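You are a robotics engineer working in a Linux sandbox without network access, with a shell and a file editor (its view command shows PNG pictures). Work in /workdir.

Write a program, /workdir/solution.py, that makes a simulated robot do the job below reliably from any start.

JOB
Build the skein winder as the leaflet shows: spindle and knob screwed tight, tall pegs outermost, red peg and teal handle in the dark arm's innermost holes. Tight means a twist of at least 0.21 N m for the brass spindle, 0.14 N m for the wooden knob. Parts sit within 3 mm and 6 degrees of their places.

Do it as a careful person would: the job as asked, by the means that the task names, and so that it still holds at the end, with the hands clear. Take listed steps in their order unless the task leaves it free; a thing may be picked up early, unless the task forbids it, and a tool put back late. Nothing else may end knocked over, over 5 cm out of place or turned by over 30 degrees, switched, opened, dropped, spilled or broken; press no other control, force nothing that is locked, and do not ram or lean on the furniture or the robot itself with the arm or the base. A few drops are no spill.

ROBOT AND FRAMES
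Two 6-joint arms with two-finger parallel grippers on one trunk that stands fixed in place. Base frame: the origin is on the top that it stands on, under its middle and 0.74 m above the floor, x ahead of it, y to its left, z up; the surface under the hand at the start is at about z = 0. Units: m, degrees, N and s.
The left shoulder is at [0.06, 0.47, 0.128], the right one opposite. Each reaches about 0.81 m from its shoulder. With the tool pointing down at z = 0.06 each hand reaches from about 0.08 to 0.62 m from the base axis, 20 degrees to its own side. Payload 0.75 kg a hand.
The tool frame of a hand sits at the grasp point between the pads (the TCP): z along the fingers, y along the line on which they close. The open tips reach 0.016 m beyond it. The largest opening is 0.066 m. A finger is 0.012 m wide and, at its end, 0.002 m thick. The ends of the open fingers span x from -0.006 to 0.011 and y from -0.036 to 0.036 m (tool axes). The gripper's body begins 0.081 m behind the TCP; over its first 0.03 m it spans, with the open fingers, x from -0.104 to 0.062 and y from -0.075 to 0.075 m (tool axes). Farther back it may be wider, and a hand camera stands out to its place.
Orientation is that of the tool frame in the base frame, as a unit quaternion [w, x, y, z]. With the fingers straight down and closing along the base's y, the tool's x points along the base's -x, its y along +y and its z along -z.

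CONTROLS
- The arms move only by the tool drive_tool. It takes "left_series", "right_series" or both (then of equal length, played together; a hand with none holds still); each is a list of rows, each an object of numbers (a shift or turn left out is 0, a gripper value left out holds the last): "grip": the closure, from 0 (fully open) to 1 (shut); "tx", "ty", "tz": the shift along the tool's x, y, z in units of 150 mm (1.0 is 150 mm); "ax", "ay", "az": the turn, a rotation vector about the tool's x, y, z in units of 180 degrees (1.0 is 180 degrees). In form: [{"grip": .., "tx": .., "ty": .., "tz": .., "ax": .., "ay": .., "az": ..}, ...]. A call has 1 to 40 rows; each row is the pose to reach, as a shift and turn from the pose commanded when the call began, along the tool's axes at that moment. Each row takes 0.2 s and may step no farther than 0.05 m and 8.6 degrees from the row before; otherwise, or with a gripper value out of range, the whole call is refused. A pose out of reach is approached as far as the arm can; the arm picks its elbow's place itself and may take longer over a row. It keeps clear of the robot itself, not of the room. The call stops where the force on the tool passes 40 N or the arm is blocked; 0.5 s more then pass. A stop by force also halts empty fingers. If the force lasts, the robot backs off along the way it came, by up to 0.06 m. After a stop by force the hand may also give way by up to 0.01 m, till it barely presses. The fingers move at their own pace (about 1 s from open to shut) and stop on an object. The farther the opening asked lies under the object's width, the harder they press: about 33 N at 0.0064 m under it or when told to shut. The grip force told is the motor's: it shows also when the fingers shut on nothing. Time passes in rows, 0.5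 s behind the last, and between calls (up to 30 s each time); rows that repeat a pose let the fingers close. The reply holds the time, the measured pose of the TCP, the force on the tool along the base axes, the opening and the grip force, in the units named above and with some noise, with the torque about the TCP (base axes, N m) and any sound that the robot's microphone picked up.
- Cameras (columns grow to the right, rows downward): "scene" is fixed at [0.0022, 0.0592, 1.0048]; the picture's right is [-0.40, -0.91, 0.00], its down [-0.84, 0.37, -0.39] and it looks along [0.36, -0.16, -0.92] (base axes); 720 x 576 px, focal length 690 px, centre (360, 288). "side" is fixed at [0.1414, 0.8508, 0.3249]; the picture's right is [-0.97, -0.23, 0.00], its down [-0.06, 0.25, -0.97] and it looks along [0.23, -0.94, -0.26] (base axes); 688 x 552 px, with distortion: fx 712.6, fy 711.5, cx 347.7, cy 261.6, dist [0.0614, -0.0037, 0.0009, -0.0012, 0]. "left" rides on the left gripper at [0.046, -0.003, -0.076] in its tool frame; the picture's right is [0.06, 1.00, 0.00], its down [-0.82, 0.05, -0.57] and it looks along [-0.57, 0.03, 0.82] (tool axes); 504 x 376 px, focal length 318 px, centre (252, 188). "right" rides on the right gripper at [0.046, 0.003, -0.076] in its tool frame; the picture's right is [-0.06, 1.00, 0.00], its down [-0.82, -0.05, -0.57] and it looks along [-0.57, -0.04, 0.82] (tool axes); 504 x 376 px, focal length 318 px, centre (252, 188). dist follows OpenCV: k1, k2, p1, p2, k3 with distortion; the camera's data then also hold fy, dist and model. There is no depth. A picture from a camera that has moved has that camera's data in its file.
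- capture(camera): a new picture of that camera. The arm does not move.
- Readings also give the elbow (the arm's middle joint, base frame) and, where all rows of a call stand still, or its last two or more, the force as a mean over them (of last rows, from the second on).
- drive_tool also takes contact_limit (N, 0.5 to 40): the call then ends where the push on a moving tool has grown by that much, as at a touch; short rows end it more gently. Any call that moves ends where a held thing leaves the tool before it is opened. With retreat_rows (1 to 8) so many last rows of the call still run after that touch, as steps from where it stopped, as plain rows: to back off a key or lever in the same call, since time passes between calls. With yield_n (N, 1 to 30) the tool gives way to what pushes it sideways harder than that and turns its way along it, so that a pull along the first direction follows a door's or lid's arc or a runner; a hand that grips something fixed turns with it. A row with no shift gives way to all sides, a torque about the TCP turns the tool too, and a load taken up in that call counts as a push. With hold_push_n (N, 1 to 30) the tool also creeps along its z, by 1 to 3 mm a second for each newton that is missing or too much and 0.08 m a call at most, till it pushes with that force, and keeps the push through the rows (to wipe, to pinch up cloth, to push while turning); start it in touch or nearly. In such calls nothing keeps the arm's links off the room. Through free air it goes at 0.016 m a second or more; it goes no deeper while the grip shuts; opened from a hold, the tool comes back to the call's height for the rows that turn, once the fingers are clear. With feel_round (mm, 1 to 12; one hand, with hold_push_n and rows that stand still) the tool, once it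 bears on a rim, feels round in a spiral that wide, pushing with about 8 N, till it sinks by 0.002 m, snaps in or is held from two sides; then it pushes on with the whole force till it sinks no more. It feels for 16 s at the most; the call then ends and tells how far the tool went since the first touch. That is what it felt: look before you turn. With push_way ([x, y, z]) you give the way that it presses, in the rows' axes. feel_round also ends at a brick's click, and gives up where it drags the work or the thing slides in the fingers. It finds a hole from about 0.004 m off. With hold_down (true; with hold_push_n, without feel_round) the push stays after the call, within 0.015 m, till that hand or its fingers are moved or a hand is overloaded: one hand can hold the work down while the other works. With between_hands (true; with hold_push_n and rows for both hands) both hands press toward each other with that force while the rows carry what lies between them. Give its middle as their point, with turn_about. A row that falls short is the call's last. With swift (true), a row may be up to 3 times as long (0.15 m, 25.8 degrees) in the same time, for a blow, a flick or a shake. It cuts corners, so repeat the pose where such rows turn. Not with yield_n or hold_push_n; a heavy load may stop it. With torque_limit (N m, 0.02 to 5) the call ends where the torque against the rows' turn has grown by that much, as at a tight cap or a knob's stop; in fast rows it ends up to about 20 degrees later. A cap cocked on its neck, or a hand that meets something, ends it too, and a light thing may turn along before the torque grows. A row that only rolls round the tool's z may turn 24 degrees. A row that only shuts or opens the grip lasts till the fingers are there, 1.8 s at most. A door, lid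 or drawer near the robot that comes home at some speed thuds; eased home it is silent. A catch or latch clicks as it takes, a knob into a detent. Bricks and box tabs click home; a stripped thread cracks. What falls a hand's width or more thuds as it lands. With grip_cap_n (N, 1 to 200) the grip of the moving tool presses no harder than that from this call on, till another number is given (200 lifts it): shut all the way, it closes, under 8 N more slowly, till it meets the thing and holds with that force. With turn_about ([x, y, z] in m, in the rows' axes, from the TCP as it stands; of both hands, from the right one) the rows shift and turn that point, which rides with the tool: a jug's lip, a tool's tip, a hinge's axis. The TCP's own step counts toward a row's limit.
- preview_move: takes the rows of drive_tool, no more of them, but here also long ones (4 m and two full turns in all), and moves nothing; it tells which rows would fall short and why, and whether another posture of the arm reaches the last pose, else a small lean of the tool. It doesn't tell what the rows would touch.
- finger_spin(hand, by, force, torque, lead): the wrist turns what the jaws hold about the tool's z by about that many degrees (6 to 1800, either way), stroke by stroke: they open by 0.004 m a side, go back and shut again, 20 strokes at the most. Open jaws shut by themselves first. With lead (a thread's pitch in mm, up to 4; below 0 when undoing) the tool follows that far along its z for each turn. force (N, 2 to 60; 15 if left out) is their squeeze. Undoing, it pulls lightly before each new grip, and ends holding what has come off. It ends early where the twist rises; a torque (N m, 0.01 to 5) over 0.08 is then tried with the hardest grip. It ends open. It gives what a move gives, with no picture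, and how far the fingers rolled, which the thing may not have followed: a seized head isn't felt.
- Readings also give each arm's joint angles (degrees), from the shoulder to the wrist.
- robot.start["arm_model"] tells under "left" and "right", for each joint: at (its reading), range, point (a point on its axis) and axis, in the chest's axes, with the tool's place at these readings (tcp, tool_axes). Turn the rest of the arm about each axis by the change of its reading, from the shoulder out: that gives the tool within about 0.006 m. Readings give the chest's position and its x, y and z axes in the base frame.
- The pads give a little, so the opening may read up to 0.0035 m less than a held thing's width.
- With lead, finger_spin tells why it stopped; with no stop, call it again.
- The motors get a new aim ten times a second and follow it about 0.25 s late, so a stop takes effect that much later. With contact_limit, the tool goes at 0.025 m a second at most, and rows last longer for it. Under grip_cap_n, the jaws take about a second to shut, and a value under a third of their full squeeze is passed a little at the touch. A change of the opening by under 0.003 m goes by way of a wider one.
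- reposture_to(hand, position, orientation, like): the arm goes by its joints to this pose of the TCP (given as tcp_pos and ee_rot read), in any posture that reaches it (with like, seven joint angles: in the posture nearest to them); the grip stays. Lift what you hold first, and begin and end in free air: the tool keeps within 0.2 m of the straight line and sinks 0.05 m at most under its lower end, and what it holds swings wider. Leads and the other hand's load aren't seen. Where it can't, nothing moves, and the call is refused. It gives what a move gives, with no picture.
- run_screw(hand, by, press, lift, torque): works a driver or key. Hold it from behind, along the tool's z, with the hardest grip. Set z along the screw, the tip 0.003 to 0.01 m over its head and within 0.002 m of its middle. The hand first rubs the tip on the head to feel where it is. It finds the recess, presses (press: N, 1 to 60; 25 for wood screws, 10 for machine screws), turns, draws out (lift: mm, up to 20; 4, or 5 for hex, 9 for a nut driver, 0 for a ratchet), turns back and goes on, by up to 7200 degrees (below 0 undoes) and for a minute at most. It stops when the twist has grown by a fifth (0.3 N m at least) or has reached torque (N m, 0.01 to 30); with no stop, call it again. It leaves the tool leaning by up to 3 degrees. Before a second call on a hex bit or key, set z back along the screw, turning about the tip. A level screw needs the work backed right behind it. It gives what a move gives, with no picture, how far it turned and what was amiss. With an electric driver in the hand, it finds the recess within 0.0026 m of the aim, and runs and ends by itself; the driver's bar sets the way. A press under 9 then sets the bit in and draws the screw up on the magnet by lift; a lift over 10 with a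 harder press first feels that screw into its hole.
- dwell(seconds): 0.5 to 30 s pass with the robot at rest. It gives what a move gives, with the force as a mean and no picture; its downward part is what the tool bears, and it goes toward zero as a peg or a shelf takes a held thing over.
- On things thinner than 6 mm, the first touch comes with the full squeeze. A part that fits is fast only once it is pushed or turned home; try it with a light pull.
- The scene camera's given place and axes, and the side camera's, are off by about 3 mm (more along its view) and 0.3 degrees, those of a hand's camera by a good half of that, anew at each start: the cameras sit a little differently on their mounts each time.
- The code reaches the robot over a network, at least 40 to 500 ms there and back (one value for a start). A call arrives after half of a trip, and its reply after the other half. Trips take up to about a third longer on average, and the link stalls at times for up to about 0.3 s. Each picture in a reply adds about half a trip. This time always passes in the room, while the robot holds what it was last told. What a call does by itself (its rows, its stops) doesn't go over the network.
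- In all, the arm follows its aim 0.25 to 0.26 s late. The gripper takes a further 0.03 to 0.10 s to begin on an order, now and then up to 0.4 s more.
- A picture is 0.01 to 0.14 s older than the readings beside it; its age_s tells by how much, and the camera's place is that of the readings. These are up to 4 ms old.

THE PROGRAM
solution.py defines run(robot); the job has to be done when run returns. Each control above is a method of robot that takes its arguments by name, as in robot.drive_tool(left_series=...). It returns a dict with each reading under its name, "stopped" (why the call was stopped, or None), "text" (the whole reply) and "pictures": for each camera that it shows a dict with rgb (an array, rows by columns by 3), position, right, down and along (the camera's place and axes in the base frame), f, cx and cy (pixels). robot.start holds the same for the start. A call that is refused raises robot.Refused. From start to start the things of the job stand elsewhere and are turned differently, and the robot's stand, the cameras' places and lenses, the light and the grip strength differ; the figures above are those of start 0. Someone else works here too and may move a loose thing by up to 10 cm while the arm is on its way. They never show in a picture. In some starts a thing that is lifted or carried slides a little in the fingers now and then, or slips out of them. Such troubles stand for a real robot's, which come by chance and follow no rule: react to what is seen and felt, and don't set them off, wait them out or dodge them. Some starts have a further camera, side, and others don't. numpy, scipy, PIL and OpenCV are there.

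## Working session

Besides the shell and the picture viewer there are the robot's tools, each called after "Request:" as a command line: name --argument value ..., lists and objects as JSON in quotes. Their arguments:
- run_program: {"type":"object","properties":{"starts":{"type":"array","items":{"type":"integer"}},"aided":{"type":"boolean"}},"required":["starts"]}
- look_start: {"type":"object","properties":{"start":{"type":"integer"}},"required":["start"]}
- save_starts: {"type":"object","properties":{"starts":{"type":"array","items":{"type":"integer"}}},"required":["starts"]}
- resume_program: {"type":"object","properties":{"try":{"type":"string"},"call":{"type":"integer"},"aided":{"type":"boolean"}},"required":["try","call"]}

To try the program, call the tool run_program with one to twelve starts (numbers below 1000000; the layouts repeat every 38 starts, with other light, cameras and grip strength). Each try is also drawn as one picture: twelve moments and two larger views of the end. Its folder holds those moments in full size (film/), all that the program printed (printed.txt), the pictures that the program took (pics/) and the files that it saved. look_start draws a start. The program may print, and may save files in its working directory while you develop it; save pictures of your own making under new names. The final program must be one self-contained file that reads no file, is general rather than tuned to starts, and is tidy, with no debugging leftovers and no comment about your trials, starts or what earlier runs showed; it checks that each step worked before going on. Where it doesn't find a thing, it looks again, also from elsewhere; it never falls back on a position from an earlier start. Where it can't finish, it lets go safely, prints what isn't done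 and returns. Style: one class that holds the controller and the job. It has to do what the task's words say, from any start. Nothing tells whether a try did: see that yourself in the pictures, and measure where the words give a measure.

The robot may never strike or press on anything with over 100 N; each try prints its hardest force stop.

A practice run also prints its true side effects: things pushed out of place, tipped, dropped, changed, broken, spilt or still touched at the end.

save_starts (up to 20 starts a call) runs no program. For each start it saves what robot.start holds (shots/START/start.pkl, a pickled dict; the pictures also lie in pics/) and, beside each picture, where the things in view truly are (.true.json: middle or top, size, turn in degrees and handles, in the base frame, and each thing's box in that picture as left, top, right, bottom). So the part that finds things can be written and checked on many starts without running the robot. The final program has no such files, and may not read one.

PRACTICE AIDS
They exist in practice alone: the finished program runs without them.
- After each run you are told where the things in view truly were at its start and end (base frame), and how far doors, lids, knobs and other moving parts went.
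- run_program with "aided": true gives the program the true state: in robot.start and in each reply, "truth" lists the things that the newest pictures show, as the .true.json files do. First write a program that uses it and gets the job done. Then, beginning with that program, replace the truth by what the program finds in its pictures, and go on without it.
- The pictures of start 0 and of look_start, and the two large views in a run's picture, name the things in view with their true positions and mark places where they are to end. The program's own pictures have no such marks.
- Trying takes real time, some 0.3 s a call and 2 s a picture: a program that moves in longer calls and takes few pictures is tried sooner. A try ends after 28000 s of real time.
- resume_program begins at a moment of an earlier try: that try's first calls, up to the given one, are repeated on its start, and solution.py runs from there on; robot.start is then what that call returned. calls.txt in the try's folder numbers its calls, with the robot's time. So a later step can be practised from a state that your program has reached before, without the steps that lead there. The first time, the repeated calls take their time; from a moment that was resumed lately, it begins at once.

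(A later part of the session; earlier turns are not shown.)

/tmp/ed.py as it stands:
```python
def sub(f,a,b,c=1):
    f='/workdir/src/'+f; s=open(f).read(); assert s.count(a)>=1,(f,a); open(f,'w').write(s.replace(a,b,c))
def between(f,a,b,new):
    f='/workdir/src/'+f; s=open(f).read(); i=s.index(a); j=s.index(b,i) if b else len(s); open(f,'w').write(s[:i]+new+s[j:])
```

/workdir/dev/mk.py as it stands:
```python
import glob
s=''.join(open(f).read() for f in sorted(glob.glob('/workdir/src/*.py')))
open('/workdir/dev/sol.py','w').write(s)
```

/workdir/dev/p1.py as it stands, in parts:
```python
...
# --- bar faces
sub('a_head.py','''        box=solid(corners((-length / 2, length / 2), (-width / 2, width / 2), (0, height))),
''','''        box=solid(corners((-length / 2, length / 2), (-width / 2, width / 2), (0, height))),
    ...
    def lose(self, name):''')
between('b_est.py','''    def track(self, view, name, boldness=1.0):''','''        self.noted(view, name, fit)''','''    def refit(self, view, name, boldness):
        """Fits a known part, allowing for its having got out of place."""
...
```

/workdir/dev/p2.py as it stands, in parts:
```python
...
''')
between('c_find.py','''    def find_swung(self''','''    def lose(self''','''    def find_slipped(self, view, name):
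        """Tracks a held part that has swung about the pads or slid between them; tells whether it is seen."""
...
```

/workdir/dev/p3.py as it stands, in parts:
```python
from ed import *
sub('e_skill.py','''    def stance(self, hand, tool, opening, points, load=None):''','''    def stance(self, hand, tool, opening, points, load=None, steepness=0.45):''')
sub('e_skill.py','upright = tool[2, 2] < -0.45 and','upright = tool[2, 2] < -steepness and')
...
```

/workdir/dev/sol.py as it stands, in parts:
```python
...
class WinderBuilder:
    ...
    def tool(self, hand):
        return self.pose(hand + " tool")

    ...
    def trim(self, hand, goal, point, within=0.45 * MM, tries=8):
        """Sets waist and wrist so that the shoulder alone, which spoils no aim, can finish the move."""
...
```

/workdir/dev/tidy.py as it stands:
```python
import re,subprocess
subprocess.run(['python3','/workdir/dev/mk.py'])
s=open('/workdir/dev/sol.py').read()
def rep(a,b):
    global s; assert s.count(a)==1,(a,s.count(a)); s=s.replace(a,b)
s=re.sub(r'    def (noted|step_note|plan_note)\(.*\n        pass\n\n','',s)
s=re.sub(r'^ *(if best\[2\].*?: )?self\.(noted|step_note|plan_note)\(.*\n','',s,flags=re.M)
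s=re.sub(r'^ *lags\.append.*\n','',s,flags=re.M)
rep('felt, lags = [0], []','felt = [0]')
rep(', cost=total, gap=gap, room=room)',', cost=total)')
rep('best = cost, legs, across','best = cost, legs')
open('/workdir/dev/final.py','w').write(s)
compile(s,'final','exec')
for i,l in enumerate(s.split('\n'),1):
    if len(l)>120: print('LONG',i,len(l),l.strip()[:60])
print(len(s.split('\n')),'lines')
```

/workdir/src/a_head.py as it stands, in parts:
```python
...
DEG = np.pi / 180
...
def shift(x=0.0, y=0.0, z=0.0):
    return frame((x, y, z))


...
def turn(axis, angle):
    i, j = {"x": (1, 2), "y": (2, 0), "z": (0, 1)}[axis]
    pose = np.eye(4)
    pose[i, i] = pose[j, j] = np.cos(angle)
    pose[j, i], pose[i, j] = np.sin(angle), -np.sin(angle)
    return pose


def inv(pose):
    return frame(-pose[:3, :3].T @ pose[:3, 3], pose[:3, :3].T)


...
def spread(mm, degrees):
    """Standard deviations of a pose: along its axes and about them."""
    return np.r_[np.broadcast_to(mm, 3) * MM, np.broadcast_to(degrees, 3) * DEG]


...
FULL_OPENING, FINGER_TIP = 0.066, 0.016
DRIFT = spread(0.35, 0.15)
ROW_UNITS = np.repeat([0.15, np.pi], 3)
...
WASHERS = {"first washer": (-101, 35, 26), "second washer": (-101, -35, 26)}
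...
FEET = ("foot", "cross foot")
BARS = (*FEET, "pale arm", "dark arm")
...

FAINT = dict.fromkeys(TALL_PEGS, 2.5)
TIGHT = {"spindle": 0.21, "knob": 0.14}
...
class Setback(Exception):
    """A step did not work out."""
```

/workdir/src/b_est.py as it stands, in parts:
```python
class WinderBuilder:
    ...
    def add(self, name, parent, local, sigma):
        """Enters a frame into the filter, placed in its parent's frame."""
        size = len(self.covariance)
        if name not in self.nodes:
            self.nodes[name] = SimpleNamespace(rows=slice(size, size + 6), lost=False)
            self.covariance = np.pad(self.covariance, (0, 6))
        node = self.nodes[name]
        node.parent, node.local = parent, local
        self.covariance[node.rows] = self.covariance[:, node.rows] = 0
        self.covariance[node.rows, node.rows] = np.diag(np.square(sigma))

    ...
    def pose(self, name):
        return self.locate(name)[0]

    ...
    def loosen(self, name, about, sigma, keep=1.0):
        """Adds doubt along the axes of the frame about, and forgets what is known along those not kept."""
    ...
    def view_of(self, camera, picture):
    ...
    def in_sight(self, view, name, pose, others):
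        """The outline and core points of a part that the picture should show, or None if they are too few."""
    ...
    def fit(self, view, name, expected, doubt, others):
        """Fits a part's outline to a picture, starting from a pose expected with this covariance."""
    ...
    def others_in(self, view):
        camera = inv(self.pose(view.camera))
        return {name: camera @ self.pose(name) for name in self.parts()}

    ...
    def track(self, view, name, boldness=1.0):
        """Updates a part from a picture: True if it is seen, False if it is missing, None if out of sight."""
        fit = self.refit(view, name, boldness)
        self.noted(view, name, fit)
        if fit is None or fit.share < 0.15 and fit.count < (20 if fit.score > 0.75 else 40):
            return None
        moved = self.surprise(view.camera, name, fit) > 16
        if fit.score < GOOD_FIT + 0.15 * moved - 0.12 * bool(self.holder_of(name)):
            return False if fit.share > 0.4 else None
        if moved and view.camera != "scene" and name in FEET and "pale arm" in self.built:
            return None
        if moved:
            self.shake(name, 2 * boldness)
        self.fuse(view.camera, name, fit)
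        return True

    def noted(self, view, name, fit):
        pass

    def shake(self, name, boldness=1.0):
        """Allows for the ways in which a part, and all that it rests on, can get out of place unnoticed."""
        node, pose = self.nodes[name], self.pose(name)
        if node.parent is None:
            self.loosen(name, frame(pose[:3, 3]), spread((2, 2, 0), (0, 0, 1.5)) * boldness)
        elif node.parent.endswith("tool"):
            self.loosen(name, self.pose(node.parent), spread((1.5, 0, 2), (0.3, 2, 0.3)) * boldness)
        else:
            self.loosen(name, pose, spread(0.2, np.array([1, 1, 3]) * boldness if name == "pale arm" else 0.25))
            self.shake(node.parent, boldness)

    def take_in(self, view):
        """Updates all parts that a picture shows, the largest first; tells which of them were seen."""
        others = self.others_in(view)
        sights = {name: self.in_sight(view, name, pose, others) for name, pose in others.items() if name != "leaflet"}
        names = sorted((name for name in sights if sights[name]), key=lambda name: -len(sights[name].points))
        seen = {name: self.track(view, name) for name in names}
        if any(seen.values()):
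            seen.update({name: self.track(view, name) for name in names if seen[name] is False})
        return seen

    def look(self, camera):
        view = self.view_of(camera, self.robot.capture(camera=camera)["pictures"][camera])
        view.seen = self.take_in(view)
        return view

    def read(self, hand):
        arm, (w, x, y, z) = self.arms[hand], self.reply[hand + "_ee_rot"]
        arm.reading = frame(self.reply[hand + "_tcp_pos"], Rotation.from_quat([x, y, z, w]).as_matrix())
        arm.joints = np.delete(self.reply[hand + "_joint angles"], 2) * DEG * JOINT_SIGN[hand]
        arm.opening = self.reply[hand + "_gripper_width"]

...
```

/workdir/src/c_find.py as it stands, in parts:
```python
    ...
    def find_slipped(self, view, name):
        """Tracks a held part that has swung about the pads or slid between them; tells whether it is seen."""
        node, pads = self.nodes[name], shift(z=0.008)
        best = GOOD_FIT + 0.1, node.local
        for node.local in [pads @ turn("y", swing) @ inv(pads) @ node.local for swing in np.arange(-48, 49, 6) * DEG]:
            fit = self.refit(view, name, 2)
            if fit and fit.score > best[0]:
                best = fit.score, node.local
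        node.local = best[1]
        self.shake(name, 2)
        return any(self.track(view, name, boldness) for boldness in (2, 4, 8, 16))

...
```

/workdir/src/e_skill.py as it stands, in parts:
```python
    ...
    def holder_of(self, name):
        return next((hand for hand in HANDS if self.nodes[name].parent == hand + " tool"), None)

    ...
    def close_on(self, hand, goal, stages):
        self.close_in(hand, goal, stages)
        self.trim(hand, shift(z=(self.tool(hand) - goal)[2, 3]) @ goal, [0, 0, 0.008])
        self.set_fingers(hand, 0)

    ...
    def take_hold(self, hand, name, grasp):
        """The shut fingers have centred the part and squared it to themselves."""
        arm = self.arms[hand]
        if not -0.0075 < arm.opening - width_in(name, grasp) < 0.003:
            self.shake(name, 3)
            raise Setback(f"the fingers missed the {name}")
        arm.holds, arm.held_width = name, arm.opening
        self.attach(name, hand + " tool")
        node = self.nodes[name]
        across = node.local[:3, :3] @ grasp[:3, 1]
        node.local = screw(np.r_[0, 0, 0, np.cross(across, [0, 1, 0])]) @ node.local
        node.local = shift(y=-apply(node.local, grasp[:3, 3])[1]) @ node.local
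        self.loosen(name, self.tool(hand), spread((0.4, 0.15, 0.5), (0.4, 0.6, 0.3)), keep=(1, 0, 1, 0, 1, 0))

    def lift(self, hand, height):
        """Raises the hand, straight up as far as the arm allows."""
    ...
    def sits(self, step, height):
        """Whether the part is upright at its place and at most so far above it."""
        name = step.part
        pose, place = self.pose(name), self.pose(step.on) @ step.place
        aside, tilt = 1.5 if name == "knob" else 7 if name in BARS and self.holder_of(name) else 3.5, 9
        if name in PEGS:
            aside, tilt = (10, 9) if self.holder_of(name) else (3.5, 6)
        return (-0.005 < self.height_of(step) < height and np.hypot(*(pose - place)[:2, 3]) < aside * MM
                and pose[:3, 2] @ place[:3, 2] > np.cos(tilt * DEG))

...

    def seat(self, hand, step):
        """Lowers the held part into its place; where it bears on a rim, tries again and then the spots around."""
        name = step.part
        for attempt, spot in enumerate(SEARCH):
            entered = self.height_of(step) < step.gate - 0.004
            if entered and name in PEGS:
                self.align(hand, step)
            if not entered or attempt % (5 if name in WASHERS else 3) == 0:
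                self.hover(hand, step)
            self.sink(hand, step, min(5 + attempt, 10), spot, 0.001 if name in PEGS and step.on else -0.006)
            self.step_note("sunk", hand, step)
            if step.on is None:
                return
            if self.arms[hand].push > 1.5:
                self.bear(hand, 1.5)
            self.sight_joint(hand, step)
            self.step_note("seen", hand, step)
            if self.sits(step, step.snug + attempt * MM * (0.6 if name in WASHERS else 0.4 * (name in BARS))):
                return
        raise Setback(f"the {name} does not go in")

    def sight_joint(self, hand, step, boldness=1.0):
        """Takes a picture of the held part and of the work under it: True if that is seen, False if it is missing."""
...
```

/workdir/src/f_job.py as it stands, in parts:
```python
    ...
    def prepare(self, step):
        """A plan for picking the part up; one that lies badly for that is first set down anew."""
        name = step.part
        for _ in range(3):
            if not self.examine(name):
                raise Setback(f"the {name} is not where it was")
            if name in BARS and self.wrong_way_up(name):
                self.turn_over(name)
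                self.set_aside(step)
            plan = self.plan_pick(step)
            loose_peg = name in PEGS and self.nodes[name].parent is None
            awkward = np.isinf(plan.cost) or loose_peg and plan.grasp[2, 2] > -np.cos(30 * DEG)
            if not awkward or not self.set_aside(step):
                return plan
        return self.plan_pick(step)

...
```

View /workdir/dev/v.png

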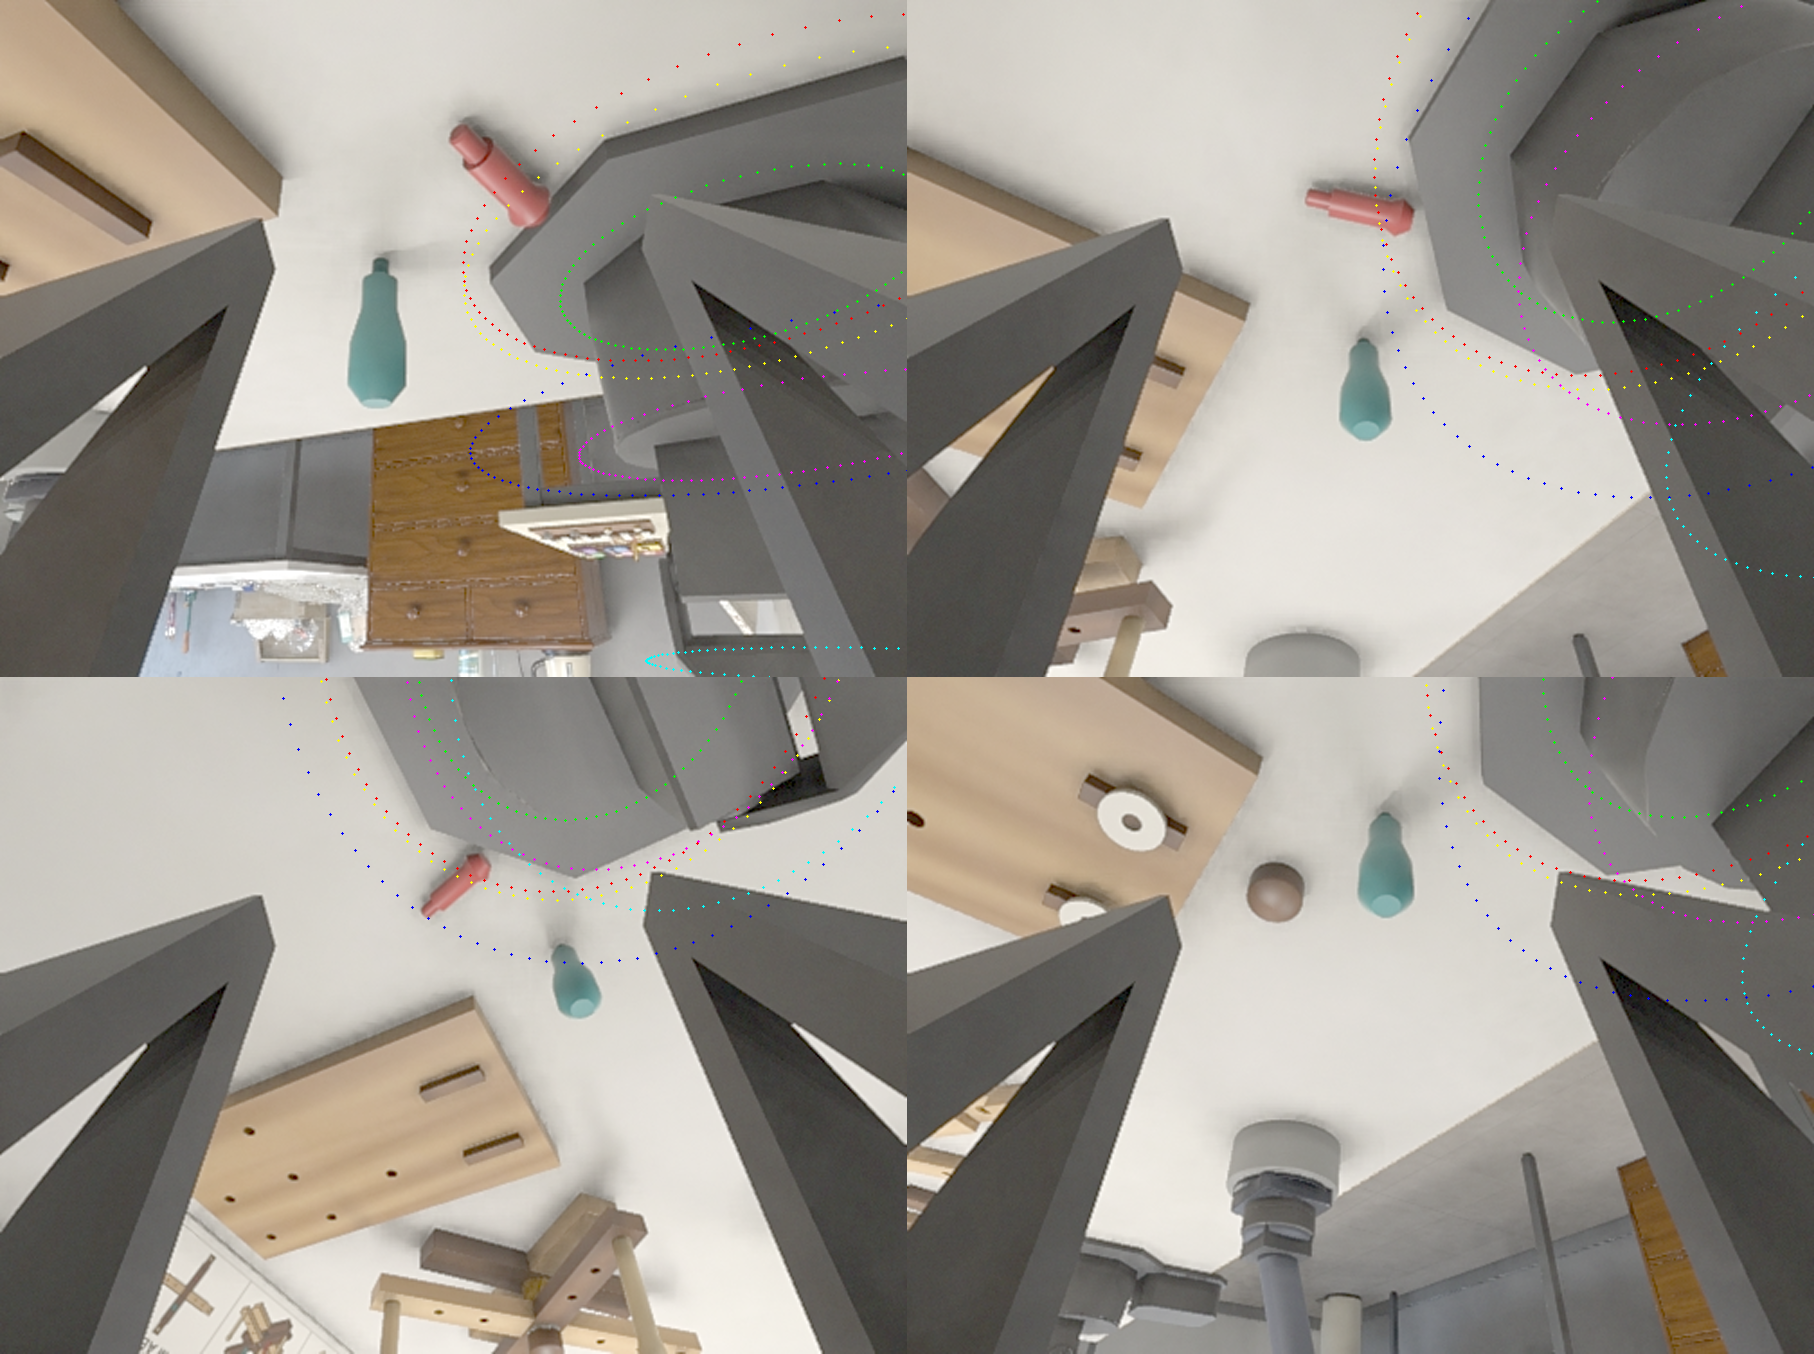

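```bash
cd /workdir/runs; cat */log.txt 2>/dev/null | grep -h -E 'STOP|itself' | sed -E 's/^[0-9]+ //; s/[0-9]+(\.[0-9]+)?/N/g' | cut -c1-170 | sort | uniq -c | sort -rn | head -14; grep -l 'itself' */log.txt | head; grep -h -o "column(\*SHOULDER.*" -A1 ../dev/src_bak*/f_job.py; grep -h "0.119\|0\.11" ../dev/src_bak*/f_job.py | grep size
```

```text
    129 STOP it is out of reach
     54 STOP None
     15 STOP stopped in row N (right hand): the force on the tool passed its limit at N N (the readings are from after the stop); the commanded pose is now the measured one
      5 STOP stopped in row N (right hand): the arm was blocked (upper arm on something outside); the commanded pose is now the measured one
      3 STOP stopped in row N (left hand): the force on the tool passed its limit at N N (the readings are from after the stop); the commanded pose is now the measured one
column(*SHOULDER[hand][:2], 0.095, 0.06) for hand in HANDS])
--
column(*SHOULDER[hand][:2], *size) for hand in HANDS
--
column(*SHOULDER[hand][:2], *size) for hand in HANDS
--
column(*SHOULDER[hand][:2], *size) for hand in HANDS
--
column(*SHOULDER[hand][:2], *size) for hand in HANDS
--
column(*SHOULDER[hand][:2], *size) for hand in HANDS
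--
column(*SHOULDER[hand][:2], *size) for hand in HANDS
--
column(*SHOULDER[hand][:2], *size) for hand in HANDS
--
column(*SHOULDER[hand][:2], *size) for hand in HANDS
                                     for size in ((0.06, 0.16), (0.119, 0.085))])
                                     for size in ((0.06, 0.16), (0.119, 0.085))])
                                     for size in ((0.06, 0.16), (0.119, 0.085))])
                                     for size in ((0.06, 0.16), (0.119, 0.085))])
                                     for size in ((0.06, 0.16), (0.119, 0.085))])
                                     for size in ((0.06, 0.16), (0.119, 0.085))])
                                     for size in ((0.06, 0.16), (0.119, 0.085))])
                                     for size in ((0.06, 0.16), (0.119, 0.085))])
```

```bash
cd /workdir/runs; cat */calls.log 2>/dev/null | grep -i -E 'out of reach|itself|its own|falls? short' | sed -E 's/^.*:: //; s/[0-9]+(\.[0-9]+)?/N/g' | cut -c1-220 | sort | uniq -c | sort -rn | head; grep -l -i "preview" */calls.log */printed.txt 2>/dev/null | head; grep -l "0.119" ../dev/*.py ../dev/src_bak*/*.py | head -20; grep -n "0\.119" ../dev/*.py | grep -v "for size" | head -5 | cut -c1-220
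```

```text
     81 right hand out of reach, approached as far as the arm can: row N (row N: the arm would meet the robot's body; short by N m and N degrees)
     57 right hand would fall short: row N (row N: the arm would meet the robot's body; short by N m and N degrees; no clear posture reaches the last pose from here)
     54 left hand out of reach, approached as far as the arm can: row N (row N: the arm would meet the other arm; short by N m and N degrees)
     39 left hand out of reach, approached as far as the arm can: row N (row N: the arm would meet the robot's body; short by N m and N degrees)
     17 right hand would fall short: row N (row N: the arm would meet the robot's body; short by N m and N degrees; no clear posture reaches the last pose from here; it does with the tool turned by [-N, N, N] degrees about the b
     17 right hand would fall short: row N (row N: the arm would meet the robot's body; short by N m and N degrees; no clear posture reaches the last pose from here; it does with the tool turned by [-N, N, -N] degrees about the 
      9 right hand would fall short: row N (row N: the arm would meet the robot's body; short by N m and N degrees; no clear posture reaches the last pose from here; it does with the tool turned by [N, N, N] degrees about the ba
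      9 right hand out of reach, approached as far as the arm can: row N (row N: joint N at its end (N is at the shoulder); short by N m and N degrees)
      5 right hand would fall short: row N (row N: the arm would meet the robot's body; short by N m and N degrees; no clear posture reaches the last pose from here; it does with the tool turned by [N, N, -N] degrees about the b
      1 right hand would fall short: row N (row N: the arm would meet the robot's body; short by N m and N degrees; no clear posture reaches the last pose from here; it does with the tool turned by [N, -N, N] degrees about the b
030_start30/calls.log
../dev/final.py
../dev/final_045.py
../dev/sol.py
../dev/src_bak2/f_job.py
../dev/src_bak3/f_job.py
../dev/src_bak4/f_job.py
../dev/src_bak5/f_job.py
../dev/src_bak6/f_job.py
../dev/src_bak7/f_job.py
../dev/src_bak8/f_job.py
../dev/src_bak9/f_job.py
```

```bash
cd /workdir/dev; python3 - <<'E'
from ed import *
# surprising fits of half-hidden feet
sub('b_est.py','''        if moved and view.camera != "scene" and name in FEET and "pale arm" in self.built:
            return None
''','''        if moved and self.misleads(view, name, fit):
            return None
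''')
sub('b_est.py','''    def noted(self, view, name, fit):''','''    def misleads(self, view, name, fit):
        """Whether a surprising fit of a half-hidden foot of the winder is likelier a mix-up of edges than a move."""
        feet = set(FEET) & set(self.built)
        if name not in feet or view.camera == "scene":
            return False
        return fit.count < 60 or "pale arm" in self.built or any(map(view.seen.get, feet - {name}))

    def noted(self, view, name, fit):''')
between('b_est.py','    def take_in(self, view):','    def read(self, hand):','''    def take_in(self, view):
        """Updates all parts that a picture shows, the largest first, and notes which of them were seen."""
        others, view.seen = self.others_in(view), {}
        sights = {name: self.in_sight(view, name, pose, others) for name, pose in others.items() if name != "leaflet"}
        names = sorted((name for name in sights if sights[name]), key=lambda name: -len(sights[name].points))
        for name in names:
            view.seen[name] = self.track(view, name)
        if any(view.seen.values()):
            view.seen.update({name: self.track(view, name) for name in names if view.seen[name] is False})

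    def look(self, camera):
        view = self.view_of(camera, self.robot.capture(camera=camera)["pictures"][camera])
        self.take_in(view)
        return view

''')
sub('c_find.py','view.seen = self.take_in(view)','self.take_in(view)')
# the red peg rolls on its sharp rim
sub('b_est.py','''(0.3, 2, 0.3)) * boldness)
        else:''','''(0.3, 2, 0.3)) * boldness)
            if name in ROLLS:
                self.loosen(name, self.pose(node.parent) @ PADS, spread(0, (ROLLS[name], 0, 0)) * boldness)
        else:''')
sub('a_head.py','''FAINT = dict''','''# The red peg is gripped on a sharp rim, on which it can roll sideways by about so many degrees.
ROLLS = {"red peg": 2.5}
FAINT = dict''')
sub('a_head.py','''DRIFT = spread''','''PADS = shift(z=0.008)
DRIFT = spread''')
sub('c_find.py','''        node, pads = self.nodes[name], shift(z=0.008)
''','''        node = self.nodes[name]
''')
sub('c_find.py','pads @ turn("y", swing) @ inv(pads)','PADS @ turn("y", swing) @ inv(PADS)')
sub('e_skill.py','self.trim(hand, shift(z=(self.tool(hand) - goal)[2, 3]) @ goal, [0, 0, 0.008])','self.trim(hand, shift(z=(self.tool(hand) - goal)[2, 3]) @ goal, PADS[:3, 3])')
sub('e_skill.py','''keep=(1, 0, 1, 0, 1, 0))
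''','''keep=(1, 0, 1, 0, 1, 0))
        self.loosen(name, self.tool(hand) @ PADS, spread(0, (ROLLS.get(name, 0), 0, 0)))
''')
# bars that swing in the fingers
sub('e_skill.py','''    def seat(self, hand, step):''','''    def tilt_of(self, step):
        return np.arccos(min(self.pose(step.part)[:3, 2] @ (self.pose(step.on) @ step.place)[:3, 2], 1))

    def swung(self, name):
        """Whether a held bar has turned so far in the fingers that it has to be gripped anew."""
        return name in BARS and self.holder_of(name) and self.nodes[name].local[2, 2] > -np.cos(42 * DEG)

    def seat(self, hand, step):''')
sub('e_skill.py','''            if not entered or attempt % (5 if name in WASHERS else 3) == 0:
''','''            cocked = name in BARS and self.tilt_of(step) > 6 * DEG
            if not entered or cocked or attempt % (5 if name in WASHERS else 3) == 0:
''')
sub('e_skill.py','''(name in BARS))):
                return
''','''(name in BARS))):
                return
            if self.swung(name):
                raise Setback(f"the {name} has swung round in the fingers")
''')
sub('e_skill.py','''                and pose[:3, 2] @ place[:3, 2] > np.cos(tilt * DEG))''','''                and self.tilt_of(step) < tilt * DEG)''')
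sub('f_job.py','''            awkward = np.isinf(plan.cost) or loose_peg and plan.grasp[2, 2] > -np.cos(30 * DEG)''','''            awkward = np.isinf(plan.cost) or self.swung(name) or loose_peg and plan.grasp[2, 2] > -np.cos(30 * DEG)''')
E
python3 tidy.py; python3 rp.py 1044 2>&1 | grep -E -- '->|png' | paste - - | cut -c1-120; python3 rp.py 1057 2>&1 | grep -E -- '->|png' | paste - - | cut -c1-120
```

```text
2225 lines
664.2 465_left.png	   -> [247.1 -44.6   4.3] rel [ 51.9 261.7  33.2]
664.7 466_scene.png	   -> [251.7 -48.3   4.3] rel [ 47.2 265.4  33.1]
674.4 471_left.png	   -> [250.9 -48.    4.7] rel [46.1  7.4 86.3]
678.1 474_left.png	   -> [251.  -48.    4.7] rel [ 3.4  1.5 76.8]
708.0 506_left.png	   -> [250.9 -48.2   4.7] rel [ 7.8  4.4 68.3]
714.5 512_left.png	   -> [250.9 -47.9   4.8] rel [46.4  8.3 95.6]
718.1 515_left.png	   -> [251.  -48.    4.8] rel [ 2.6 -1.2 79.1]
758.5 557_left.png	   -> [251.1 -48.3   4.8] rel [ 7.1 -0.3 68.2]
765.0 563_left.png	   -> [250.9 -48.2   4.9] rel [ 14.5 -10.9  97.5]
768.1 566_left.png	   -> [250.7 -48.    4.8] rel [15.9  7.4 74.4]
808.2 605_left.png	   -> [250.8 -47.6   5.6] rel [26.3 -7.2 38.7]
815.8 611_left.png	   -> [249.4 -44.7   5.4] rel [-12.2 -39.1 102.6]
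819.5 615_left.png	   -> [249.6 -45.2   5.4] rel [-0.5 -0.4 75.9]
622.4 405_left.png	   -> [250.6 -39.7   4.4] rel [111.5 170.6  29.9]
623.2 406_scene.png	   -> [252.6 -40.5   4.3] rel [109.5 171.3  29.9]
629.5 409_left.png	   -> [252.5 -40.4   4.6] rel [45.8  7.4 96.1]
633.8 412_left.png	   -> [252.6 -40.5   4.6] rel [ 0.1  0.6 76.4]
664.6 440_left.png	   -> [252.7 -40.6   4.6] rel [ 4.5  2.2 68.8]
670.3 444_left.png	   -> [252.3 -40.5   4.7] rel [57.8 -2.3 91.5]
674.6 447_left.png	   -> [252.4 -40.6   4.6] rel [-0.9 -0.  77.5]
707.1 477_left.png	   -> [252.7 -40.7   4.6] rel [ 3.4  1.4 68.7]
713.7 482_left.png	   -> [252.4 -40.4   4.8] rel [53.2  5.4 97.1]
717.9 485_left.png	   -> [252.5 -40.6   4.8] rel [-0.8 -0.5 78.2]
764.6 527_left.png	   -> [252.9 -41.6   4.9] rel [ 0.4 -0.4 55.9]
770.2 532_left.png	   -> [252.9 -41.6   4.7] rel [ 48.8   5.3 101.5]
774.5 535_left.png	   -> [252.9 -41.5   4.7] rel [ 2.1  0.6 77.6]
827.8 583_left.png	   -> [252.8 -41.7   4.7] rel [ 7.7 -1.6 68.4]
834.2 588_left.png	   -> [253.2 -41.8   4.8] rel [ 12.4  -8.5 101.1]
838.1 591_left.png	   -> [253.2 -41.7   4.8] rel [12.1  5.8 76.2]
889.1 637_left.png	   -> [253.1 -41.6   4.8] rel [13.9  7.2 68.4]
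896.7 644_left.png	   -> [253.1 -41.7   4.8] rel [ -8.1 -28.9  99.9]
```

```bash
cd /workdir/dev; python3 tidy.py; wc -l final.py final_045.py; diff final.py final_045.py | head -200; cmp final_045.py ../solution.py && echo same
```

```text
2225 lines
  2224 final.py
  2201 final_045.py
  4425 total
101d100
< PADS = shift(z=0.008)
285,286d283
< # The red peg is gripped on a sharp rim, on which it can roll sideways by about so many degrees.
< ROLLS = {"red peg": 2.5}
752c749
<         if moved and self.misleads(view, name, fit):
---
>         if moved and view.camera != "scene" and name in FEET and "pale arm" in self.built:
759,765d755
<     def misleads(self, view, name, fit):
<         """Whether a surprising fit of a half-hidden foot of the winder is likelier a mix-up of edges than a move."""
<         feet = set(FEET) & set(self.built)
<         if name not in feet or view.camera == "scene":
<             return False
<         return fit.count < 60 or "pale arm" in self.built or any(map(view.seen.get, feet - {name}))
< 
773,774d762
<             if name in ROLLS:
<                 self.loosen(name, self.pose(node.parent) @ PADS, spread(0, (ROLLS[name], 0, 0)) * boldness)
780,781c768,769
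<         """Updates all parts that a picture shows, the largest first, and notes which of them were seen."""
<         others, view.seen = self.others_in(view), {}
---
>         """Updates all parts that a picture shows, the largest first; tells which of them were seen."""
>         others = self.others_in(view)
784,787c772,775
<         for name in names:
<             view.seen[name] = self.track(view, name)
<         if any(view.seen.values()):
<             view.seen.update({name: self.track(view, name) for name in names if view.seen[name] is False})
---
>         seen = {name: self.track(view, name) for name in names}
>         if any(seen.values()):
>             seen.update({name: self.track(view, name) for name in names if seen[name] is False})
>         return seen
791c779
<         self.take_in(view)
---
>         view.seen = self.take_in(view)
953c941
<         node = self.nodes[name]
---
>         node, pads = self.nodes[name], shift(z=0.008)
955c943
<         for node.local in [PADS @ turn("y", swing) @ inv(PADS) @ node.local for swing in np.arange(-48, 49, 6) * DEG]:
---
>         for node.local in [pads @ turn("y", swing) @ inv(pads) @ node.local for swing in np.arange(-48, 49, 6) * DEG]:
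987c975
<             self.take_in(view)
---
>             view.seen = self.take_in(view)
1389c1377
<         self.trim(hand, shift(z=(self.tool(hand) - goal)[2, 3]) @ goal, PADS[:3, 3])
---
>         self.trim(hand, shift(z=(self.tool(hand) - goal)[2, 3]) @ goal, [0, 0, 0.008])
1421d1408
<         self.loosen(name, self.tool(hand) @ PADS, spread(0, (ROLLS.get(name, 0), 0, 0)))
1531c1518
<                 and self.tilt_of(step) < tilt * DEG)
---
>                 and pose[:3, 2] @ place[:3, 2] > np.cos(tilt * DEG))
1569,1575d1555
<     def tilt_of(self, step):
<         return np.arccos(min(self.pose(step.part)[:3, 2] @ (self.pose(step.on) @ step.place)[:3, 2], 1))
< 
<     def swung(self, name):
<         """Whether a held bar has turned so far in the fingers that it has to be gripped anew."""
<         return name in BARS and self.holder_of(name) and self.nodes[name].local[2, 2] > -np.cos(42 * DEG)
< 
1583,1584c1563
<             cocked = name in BARS and self.tilt_of(step) > 6 * DEG
<             if not entered or cocked or attempt % (5 if name in WASHERS else 3) == 0:
---
>             if not entered or attempt % (5 if name in WASHERS else 3) == 0:
1594,1595d1572
<             if self.swung(name):
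<                 raise Setback(f"the {name} has swung round in the fingers")
2103c2080
<             awkward = np.isinf(plan.cost) or self.swung(name) or loose_peg and plan.grasp[2, 2] > -np.cos(30 * DEG)
---
>             awkward = np.isinf(plan.cost) or loose_peg and plan.grasp[2, 2] > -np.cos(30 * DEG)
same
```

```bash
cd /workdir; ls; ls dev | head -100; ls -d */ | head; ls runs 2>/dev/null | tail -5
```

```text
dev
pics
runs
shots
solution.py
src
start0
__pycache__
a.txt
b.txt
ba_006_start0.pkl
ba_006_start4.pkl
base0.py
cal1.py
cal2.py
cal3.py
cal4.py
cal5.py
cal6.py
cal7.py
cal8.py
cl.py
col.py
dbg.py
e1.py
e10.py
e11.py
e12.py
e13.py
e14.py
e2.py
e3.py
e4.py
e5.py
e6.py
e7.py
e8.py
e9.py
ed.py
fell.py
fin.py
final.py
final_045.py
geo.py
harness.py
jt.py
lay.py
lay2.py
lg
m0.png
m18.png
m27.png
m36.png
m9.png
mk.py
mont.py
near.py
o1.txt
o2.txt
ortho.py
p1.py
p2.py
p3.py
pg
plot.py
pm.py
rig.py
rp.py
rp2.py
rp3.py
rp4.py
sm
sol.py
src_bak1
src_bak2
src_bak3
src_bak4
src_bak5
src_bak6
src_bak7
src_bak8
src_bak9
t1.py
t10.py
t11.py
t12.py
t13.py
t14.py
t15.py
t16.py
t17.py
t18.py
t19.py
t2.py
t20.py
t21.py
t22.py
t23.py
t24.py
t25.py
t26.py
t27.py
t3.py
t30.py
t31.py
t32.py
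t33.py
dev/
pics/
runs/
shots/
src/
start0/
045_start1058
045_start1061
046_start1044
046_start1046
046_start1057
```

```bash
cd /workdir/dev; python3 -m pyflakes final.py 2>&1 | head; python3 -c "import ast;ast.parse(open('final.py').read())"; grep -n "\.seen" final.py; grep -n "self.track(" final.py; sed -n 735,795p final.py; sed -n 1560,1625p final.py
```

```text
python3.13: No module named pyflakes
764:        return fit.count < 60 or "pale arm" in self.built or any(map(view.seen.get, feet - {name}))
781:        others, view.seen = self.others_in(view), {}
785:            view.seen[name] = self.track(view, name)
786:        if any(view.seen.values()):
787:            view.seen.update({name: self.track(view, name) for name in names if view.seen[name] is False})
974:        if view.seen.get(top) is not False:
1375:        if not view.seen.get(name) and not self.track(view, name, 3):
1603:        if view.seen.get(step.part) is False and not self.find_slipped(view, step.part):
1607:        if any(view.seen.get(name) or self.track(view, name, 4 * boldness) for name in bars):
1609:        return False if False in map(view.seen.get, bars) else None
1721:            if self.look(hand).seen.get(press.part) is False and press.part in PEGS and height > 0.01:
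1863:        for name, seen in view.seen.items():
1868:                self.inspect(step, view.seen.get(step.part))
1902:            looks.append(view and (view.seen.get(name) or self.track(view, name, 2)))
2001:            if found and view.seen.get(name) and np.linalg.norm(moved[:3, 3]) < 0.005 and moved[2, 2] > 0.95:
2003:            misses += not found and not view.seen.get(name)
785:            view.seen[name] = self.track(view, name)
787:            view.seen.update({name: self.track(view, name) for name in names if view.seen[name] is False})
961:        return any(self.track(view, name, boldness) for boldness in (2, 4, 8, 16))
1375:        if not view.seen.get(name) and not self.track(view, name, 3):
1607:        if any(view.seen.get(name) or self.track(view, name, 4 * boldness) for name in bars):
1902:            looks.append(view and (view.seen.get(name) or self.track(view, name, 2)))

    def refit(self, view, name, boldness):
        """Fits a known part, allowing for its having got out of place."""
        known = self.covariance.copy()
        self.shake(name, boldness)
        expected, motion = self.relative(view.camera, name)
        doubt, self.covariance = motion @ self.covariance @ motion.T, known
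        return self.fit(view, name, expected, doubt, self.others_in(view))

    def track(self, view, name, boldness=1.0):
        """Updates a part from a picture: True if it is seen, False if it is missing, None if out of sight."""
        fit = self.refit(view, name, boldness)
        if fit is None or fit.share < 0.15 and fit.count < (20 if fit.score > 0.75 else 40):
            return None
        moved = self.surprise(view.camera, name, fit) > 16
        if fit.score < GOOD_FIT + 0.15 * moved - 0.12 * bool(self.holder_of(name)):
            return False if fit.share > 0.4 else None
        if moved and self.misleads(view, name, fit):
            return None
        if moved:
            self.shake(name, 2 * boldness)
        self.fuse(view.camera, name, fit)
        return True

    def misleads(self, view, name, fit):
        """Whether a surprising fit of a half-hidden foot of the winder is likelier a mix-up of edges than a move."""
        feet = set(FEET) & set(self.built)
        if name not in feet or view.camera == "scene":
            return False
        return fit.count < 60 or "pale arm" in self.built or any(map(view.seen.get, feet - {name}))

    def shake(self, name, boldness=1.0):
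        """Allows for the ways in which a part, and all that it rests on, can get out of place unnoticed."""
        node, pose = self.nodes[name], self.pose(name)
        if node.parent is None:
            self.loosen(name, frame(pose[:3, 3]), spread((2, 2, 0), (0, 0, 1.5)) * boldness)
        elif node.parent.endswith("tool"):
            self.loosen(name, self.pose(node.parent), spread((1.5, 0, 2), (0.3, 2, 0.3)) * boldness)
            if name in ROLLS:
                self.loosen(name, self.pose(node.parent) @ PADS, spread(0, (ROLLS[name], 0, 0)) * boldness)
        else:
            self.loosen(name, pose, spread(0.2, np.array([1, 1, 3]) * boldness if name == "pale arm" else 0.25))
            self.shake(node.parent, boldness)

    def take_in(self, view):
        """Updates all parts that a picture shows, the largest first, and notes which of them were seen."""
        others, view.seen = self.others_in(view), {}
        sights = {name: self.in_sight(view, name, pose, others) for name, pose in others.items() if name != "leaflet"}
        names = sorted((name for name in sights if sights[name]), key=lambda name: -len(sights[name].points))
        for name in names:
            view.seen[name] = self.track(view, name)
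        if any(view.seen.values()):
            view.seen.update({name: self.track(view, name) for name in names if view.seen[name] is False})

    def look(self, camera):
        view = self.view_of(camera, self.robot.capture(camera=camera)["pictures"][camera])
        self.take_in(view)
        return view

    def read(self, hand):
        arm, (w, x, y, z) = self.arms[hand], self.reply[hand + "_ee_rot"]
            self.bear(hand, SLACK)
            self.lift(hand, step.gate + 0.018 - self.height_of(step))
        peeked = step.part == "pale arm" and self.peek(hand, step)
        if not peeked and self.sight_joint(hand, step) is False:
            raise Setback("the winder is not where it was")
        self.line(hand, self.poise(hand, step), step=0.004)
        if not self.sight_joint(hand, step, 0.1 if peeked else 1) and step.on and not peeked:
            raise Setback("the winder cannot be seen")

    def tilt_of(self, step):
        return np.arccos(min(self.pose(step.part)[:3, 2] @ (self.pose(step.on) @ step.place)[:3, 2], 1))

    def swung(self, name):
        """Whether a held bar has turned so far in the fingers that it has to be gripped anew."""
        return name in BARS and self.holder_of(name) and self.nodes[name].local[2, 2] > -np.cos(42 * DEG)

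    def seat(self, hand, step):
        """Lowers the held part into its place; where it bears on a rim, tries again and then the spots around."""
        name = step.part
        for attempt, spot in enumerate(SEARCH):
            entered = self.height_of(step) < step.gate - 0.004
            if entered and name in PEGS:
                self.align(hand, step)
            cocked = name in BARS and self.tilt_of(step) > 6 * DEG
            if not entered or cocked or attempt % (5 if name in WASHERS else 3) == 0:
                self.hover(hand, step)
            self.sink(hand, step, min(5 + attempt, 10), spot, 0.001 if name in PEGS and step.on else -0.006)
            if step.on is None:
                return
            if self.arms[hand].push > 1.5:
                self.bear(hand, 1.5)
            self.sight_joint(hand, step)
            if self.sits(step, step.snug + attempt * MM * (0.6 if name in WASHERS else 0.4 * (name in BARS))):
                return
            if self.swung(name):
                raise Setback(f"the {name} has swung round in the fingers")
        raise Setback(f"the {name} does not go in")

    def sight_joint(self, hand, step, boldness=1.0):
        """Takes a picture of the held part and of the work under it: True if that is seen, False if it is missing."""
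        if step.on:
            self.shake(step.on, 1.5 if step.part in PEGS else boldness)
        view = self.look(hand)
        if view.seen.get(step.part) is False and not self.find_slipped(view, step.part):
            if step.on and self.height_of(step) > step.gate + 0.015:
                raise Setback(f"the {step.part} has slipped in the fingers")
        bars = [name for name in self.built[::-1] if name in BARS and step.on]
        if any(view.seen.get(name) or self.track(view, name, 4 * boldness) for name in bars):
            return True
        return False if False in map(view.seen.get, bars) else None

    def let_go(self, hand, step):
        """Takes the weight off the held part and opens the fingers as far as there is room."""
        name, width = step.part, 2 * SHAPES[step.part].side
        if name not in PEGS or step.on is None:
            self.bear(hand, SLACK)
        tool, points = self.tool(hand), self.obstacles(hand, self.bed_of(step))
        gap = next((gap for gap in (0.03, WIDE_GAP) if self.clearance(tool, width + gap, points) > 0.012), NARROW_GAP)
        self.attach(name, step.on)
        self.arms[hand].holds = None
        self.set_fingers(hand, width + gap)

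    def release(self, hand, step):
        """Leaves the held part at its place and checks by a picture how it sits."""
        name = step.part
        self.let_go(hand, step)
```

```bash
cd /workdir; ls runs | sed 's/.*start//' | sort -n | uniq | tr '\n' ' '; echo; ls shots | sort -n | tr '\n' ' '
```

```text
0 1 2 3 4 5 7 8 10 13 14 19 22 24 27 30 76 78 79 83 84 86 90 95 98 100 103 109 120 121 122 123 124 125 126 127 128 129 130 131 153 156 158 161 163 164 165 167 168 169 186 189 1044 1046 1047 1049 1051 1052 1054 1055 1056 1057 1058 1061 
0 1 2 3 4 5 6 7 8 9 10 11 12 13 14 15 16 17 18 19 20 21 22 23 24 25 26 27 28 29 30 31 32 33 34 35 36 37 
```

```bash
cd /workdir/dev; cp final.py final_047.py; cp -r ../src src_bak10; cp final.py ../solution.py; cd ..; python3 -c "
import importlib.util as u
s=u.spec_from_file_location('s','solution.py');m=u.module_from_spec(s);s.loader.exec_module(m);print(m.run)"; grep -n "open(\|^import\|^from" solution.py
```

```text
<function run at 0x7fc067044a40>
6:import contextlib
7:import itertools
8:from collections import Counter
9:from types import SimpleNamespace
11:import cv2
12:import numpy as np
13:from scipy.spatial import ConvexHull, cKDTree
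14:from scipy.spatial.transform import Rotation
```

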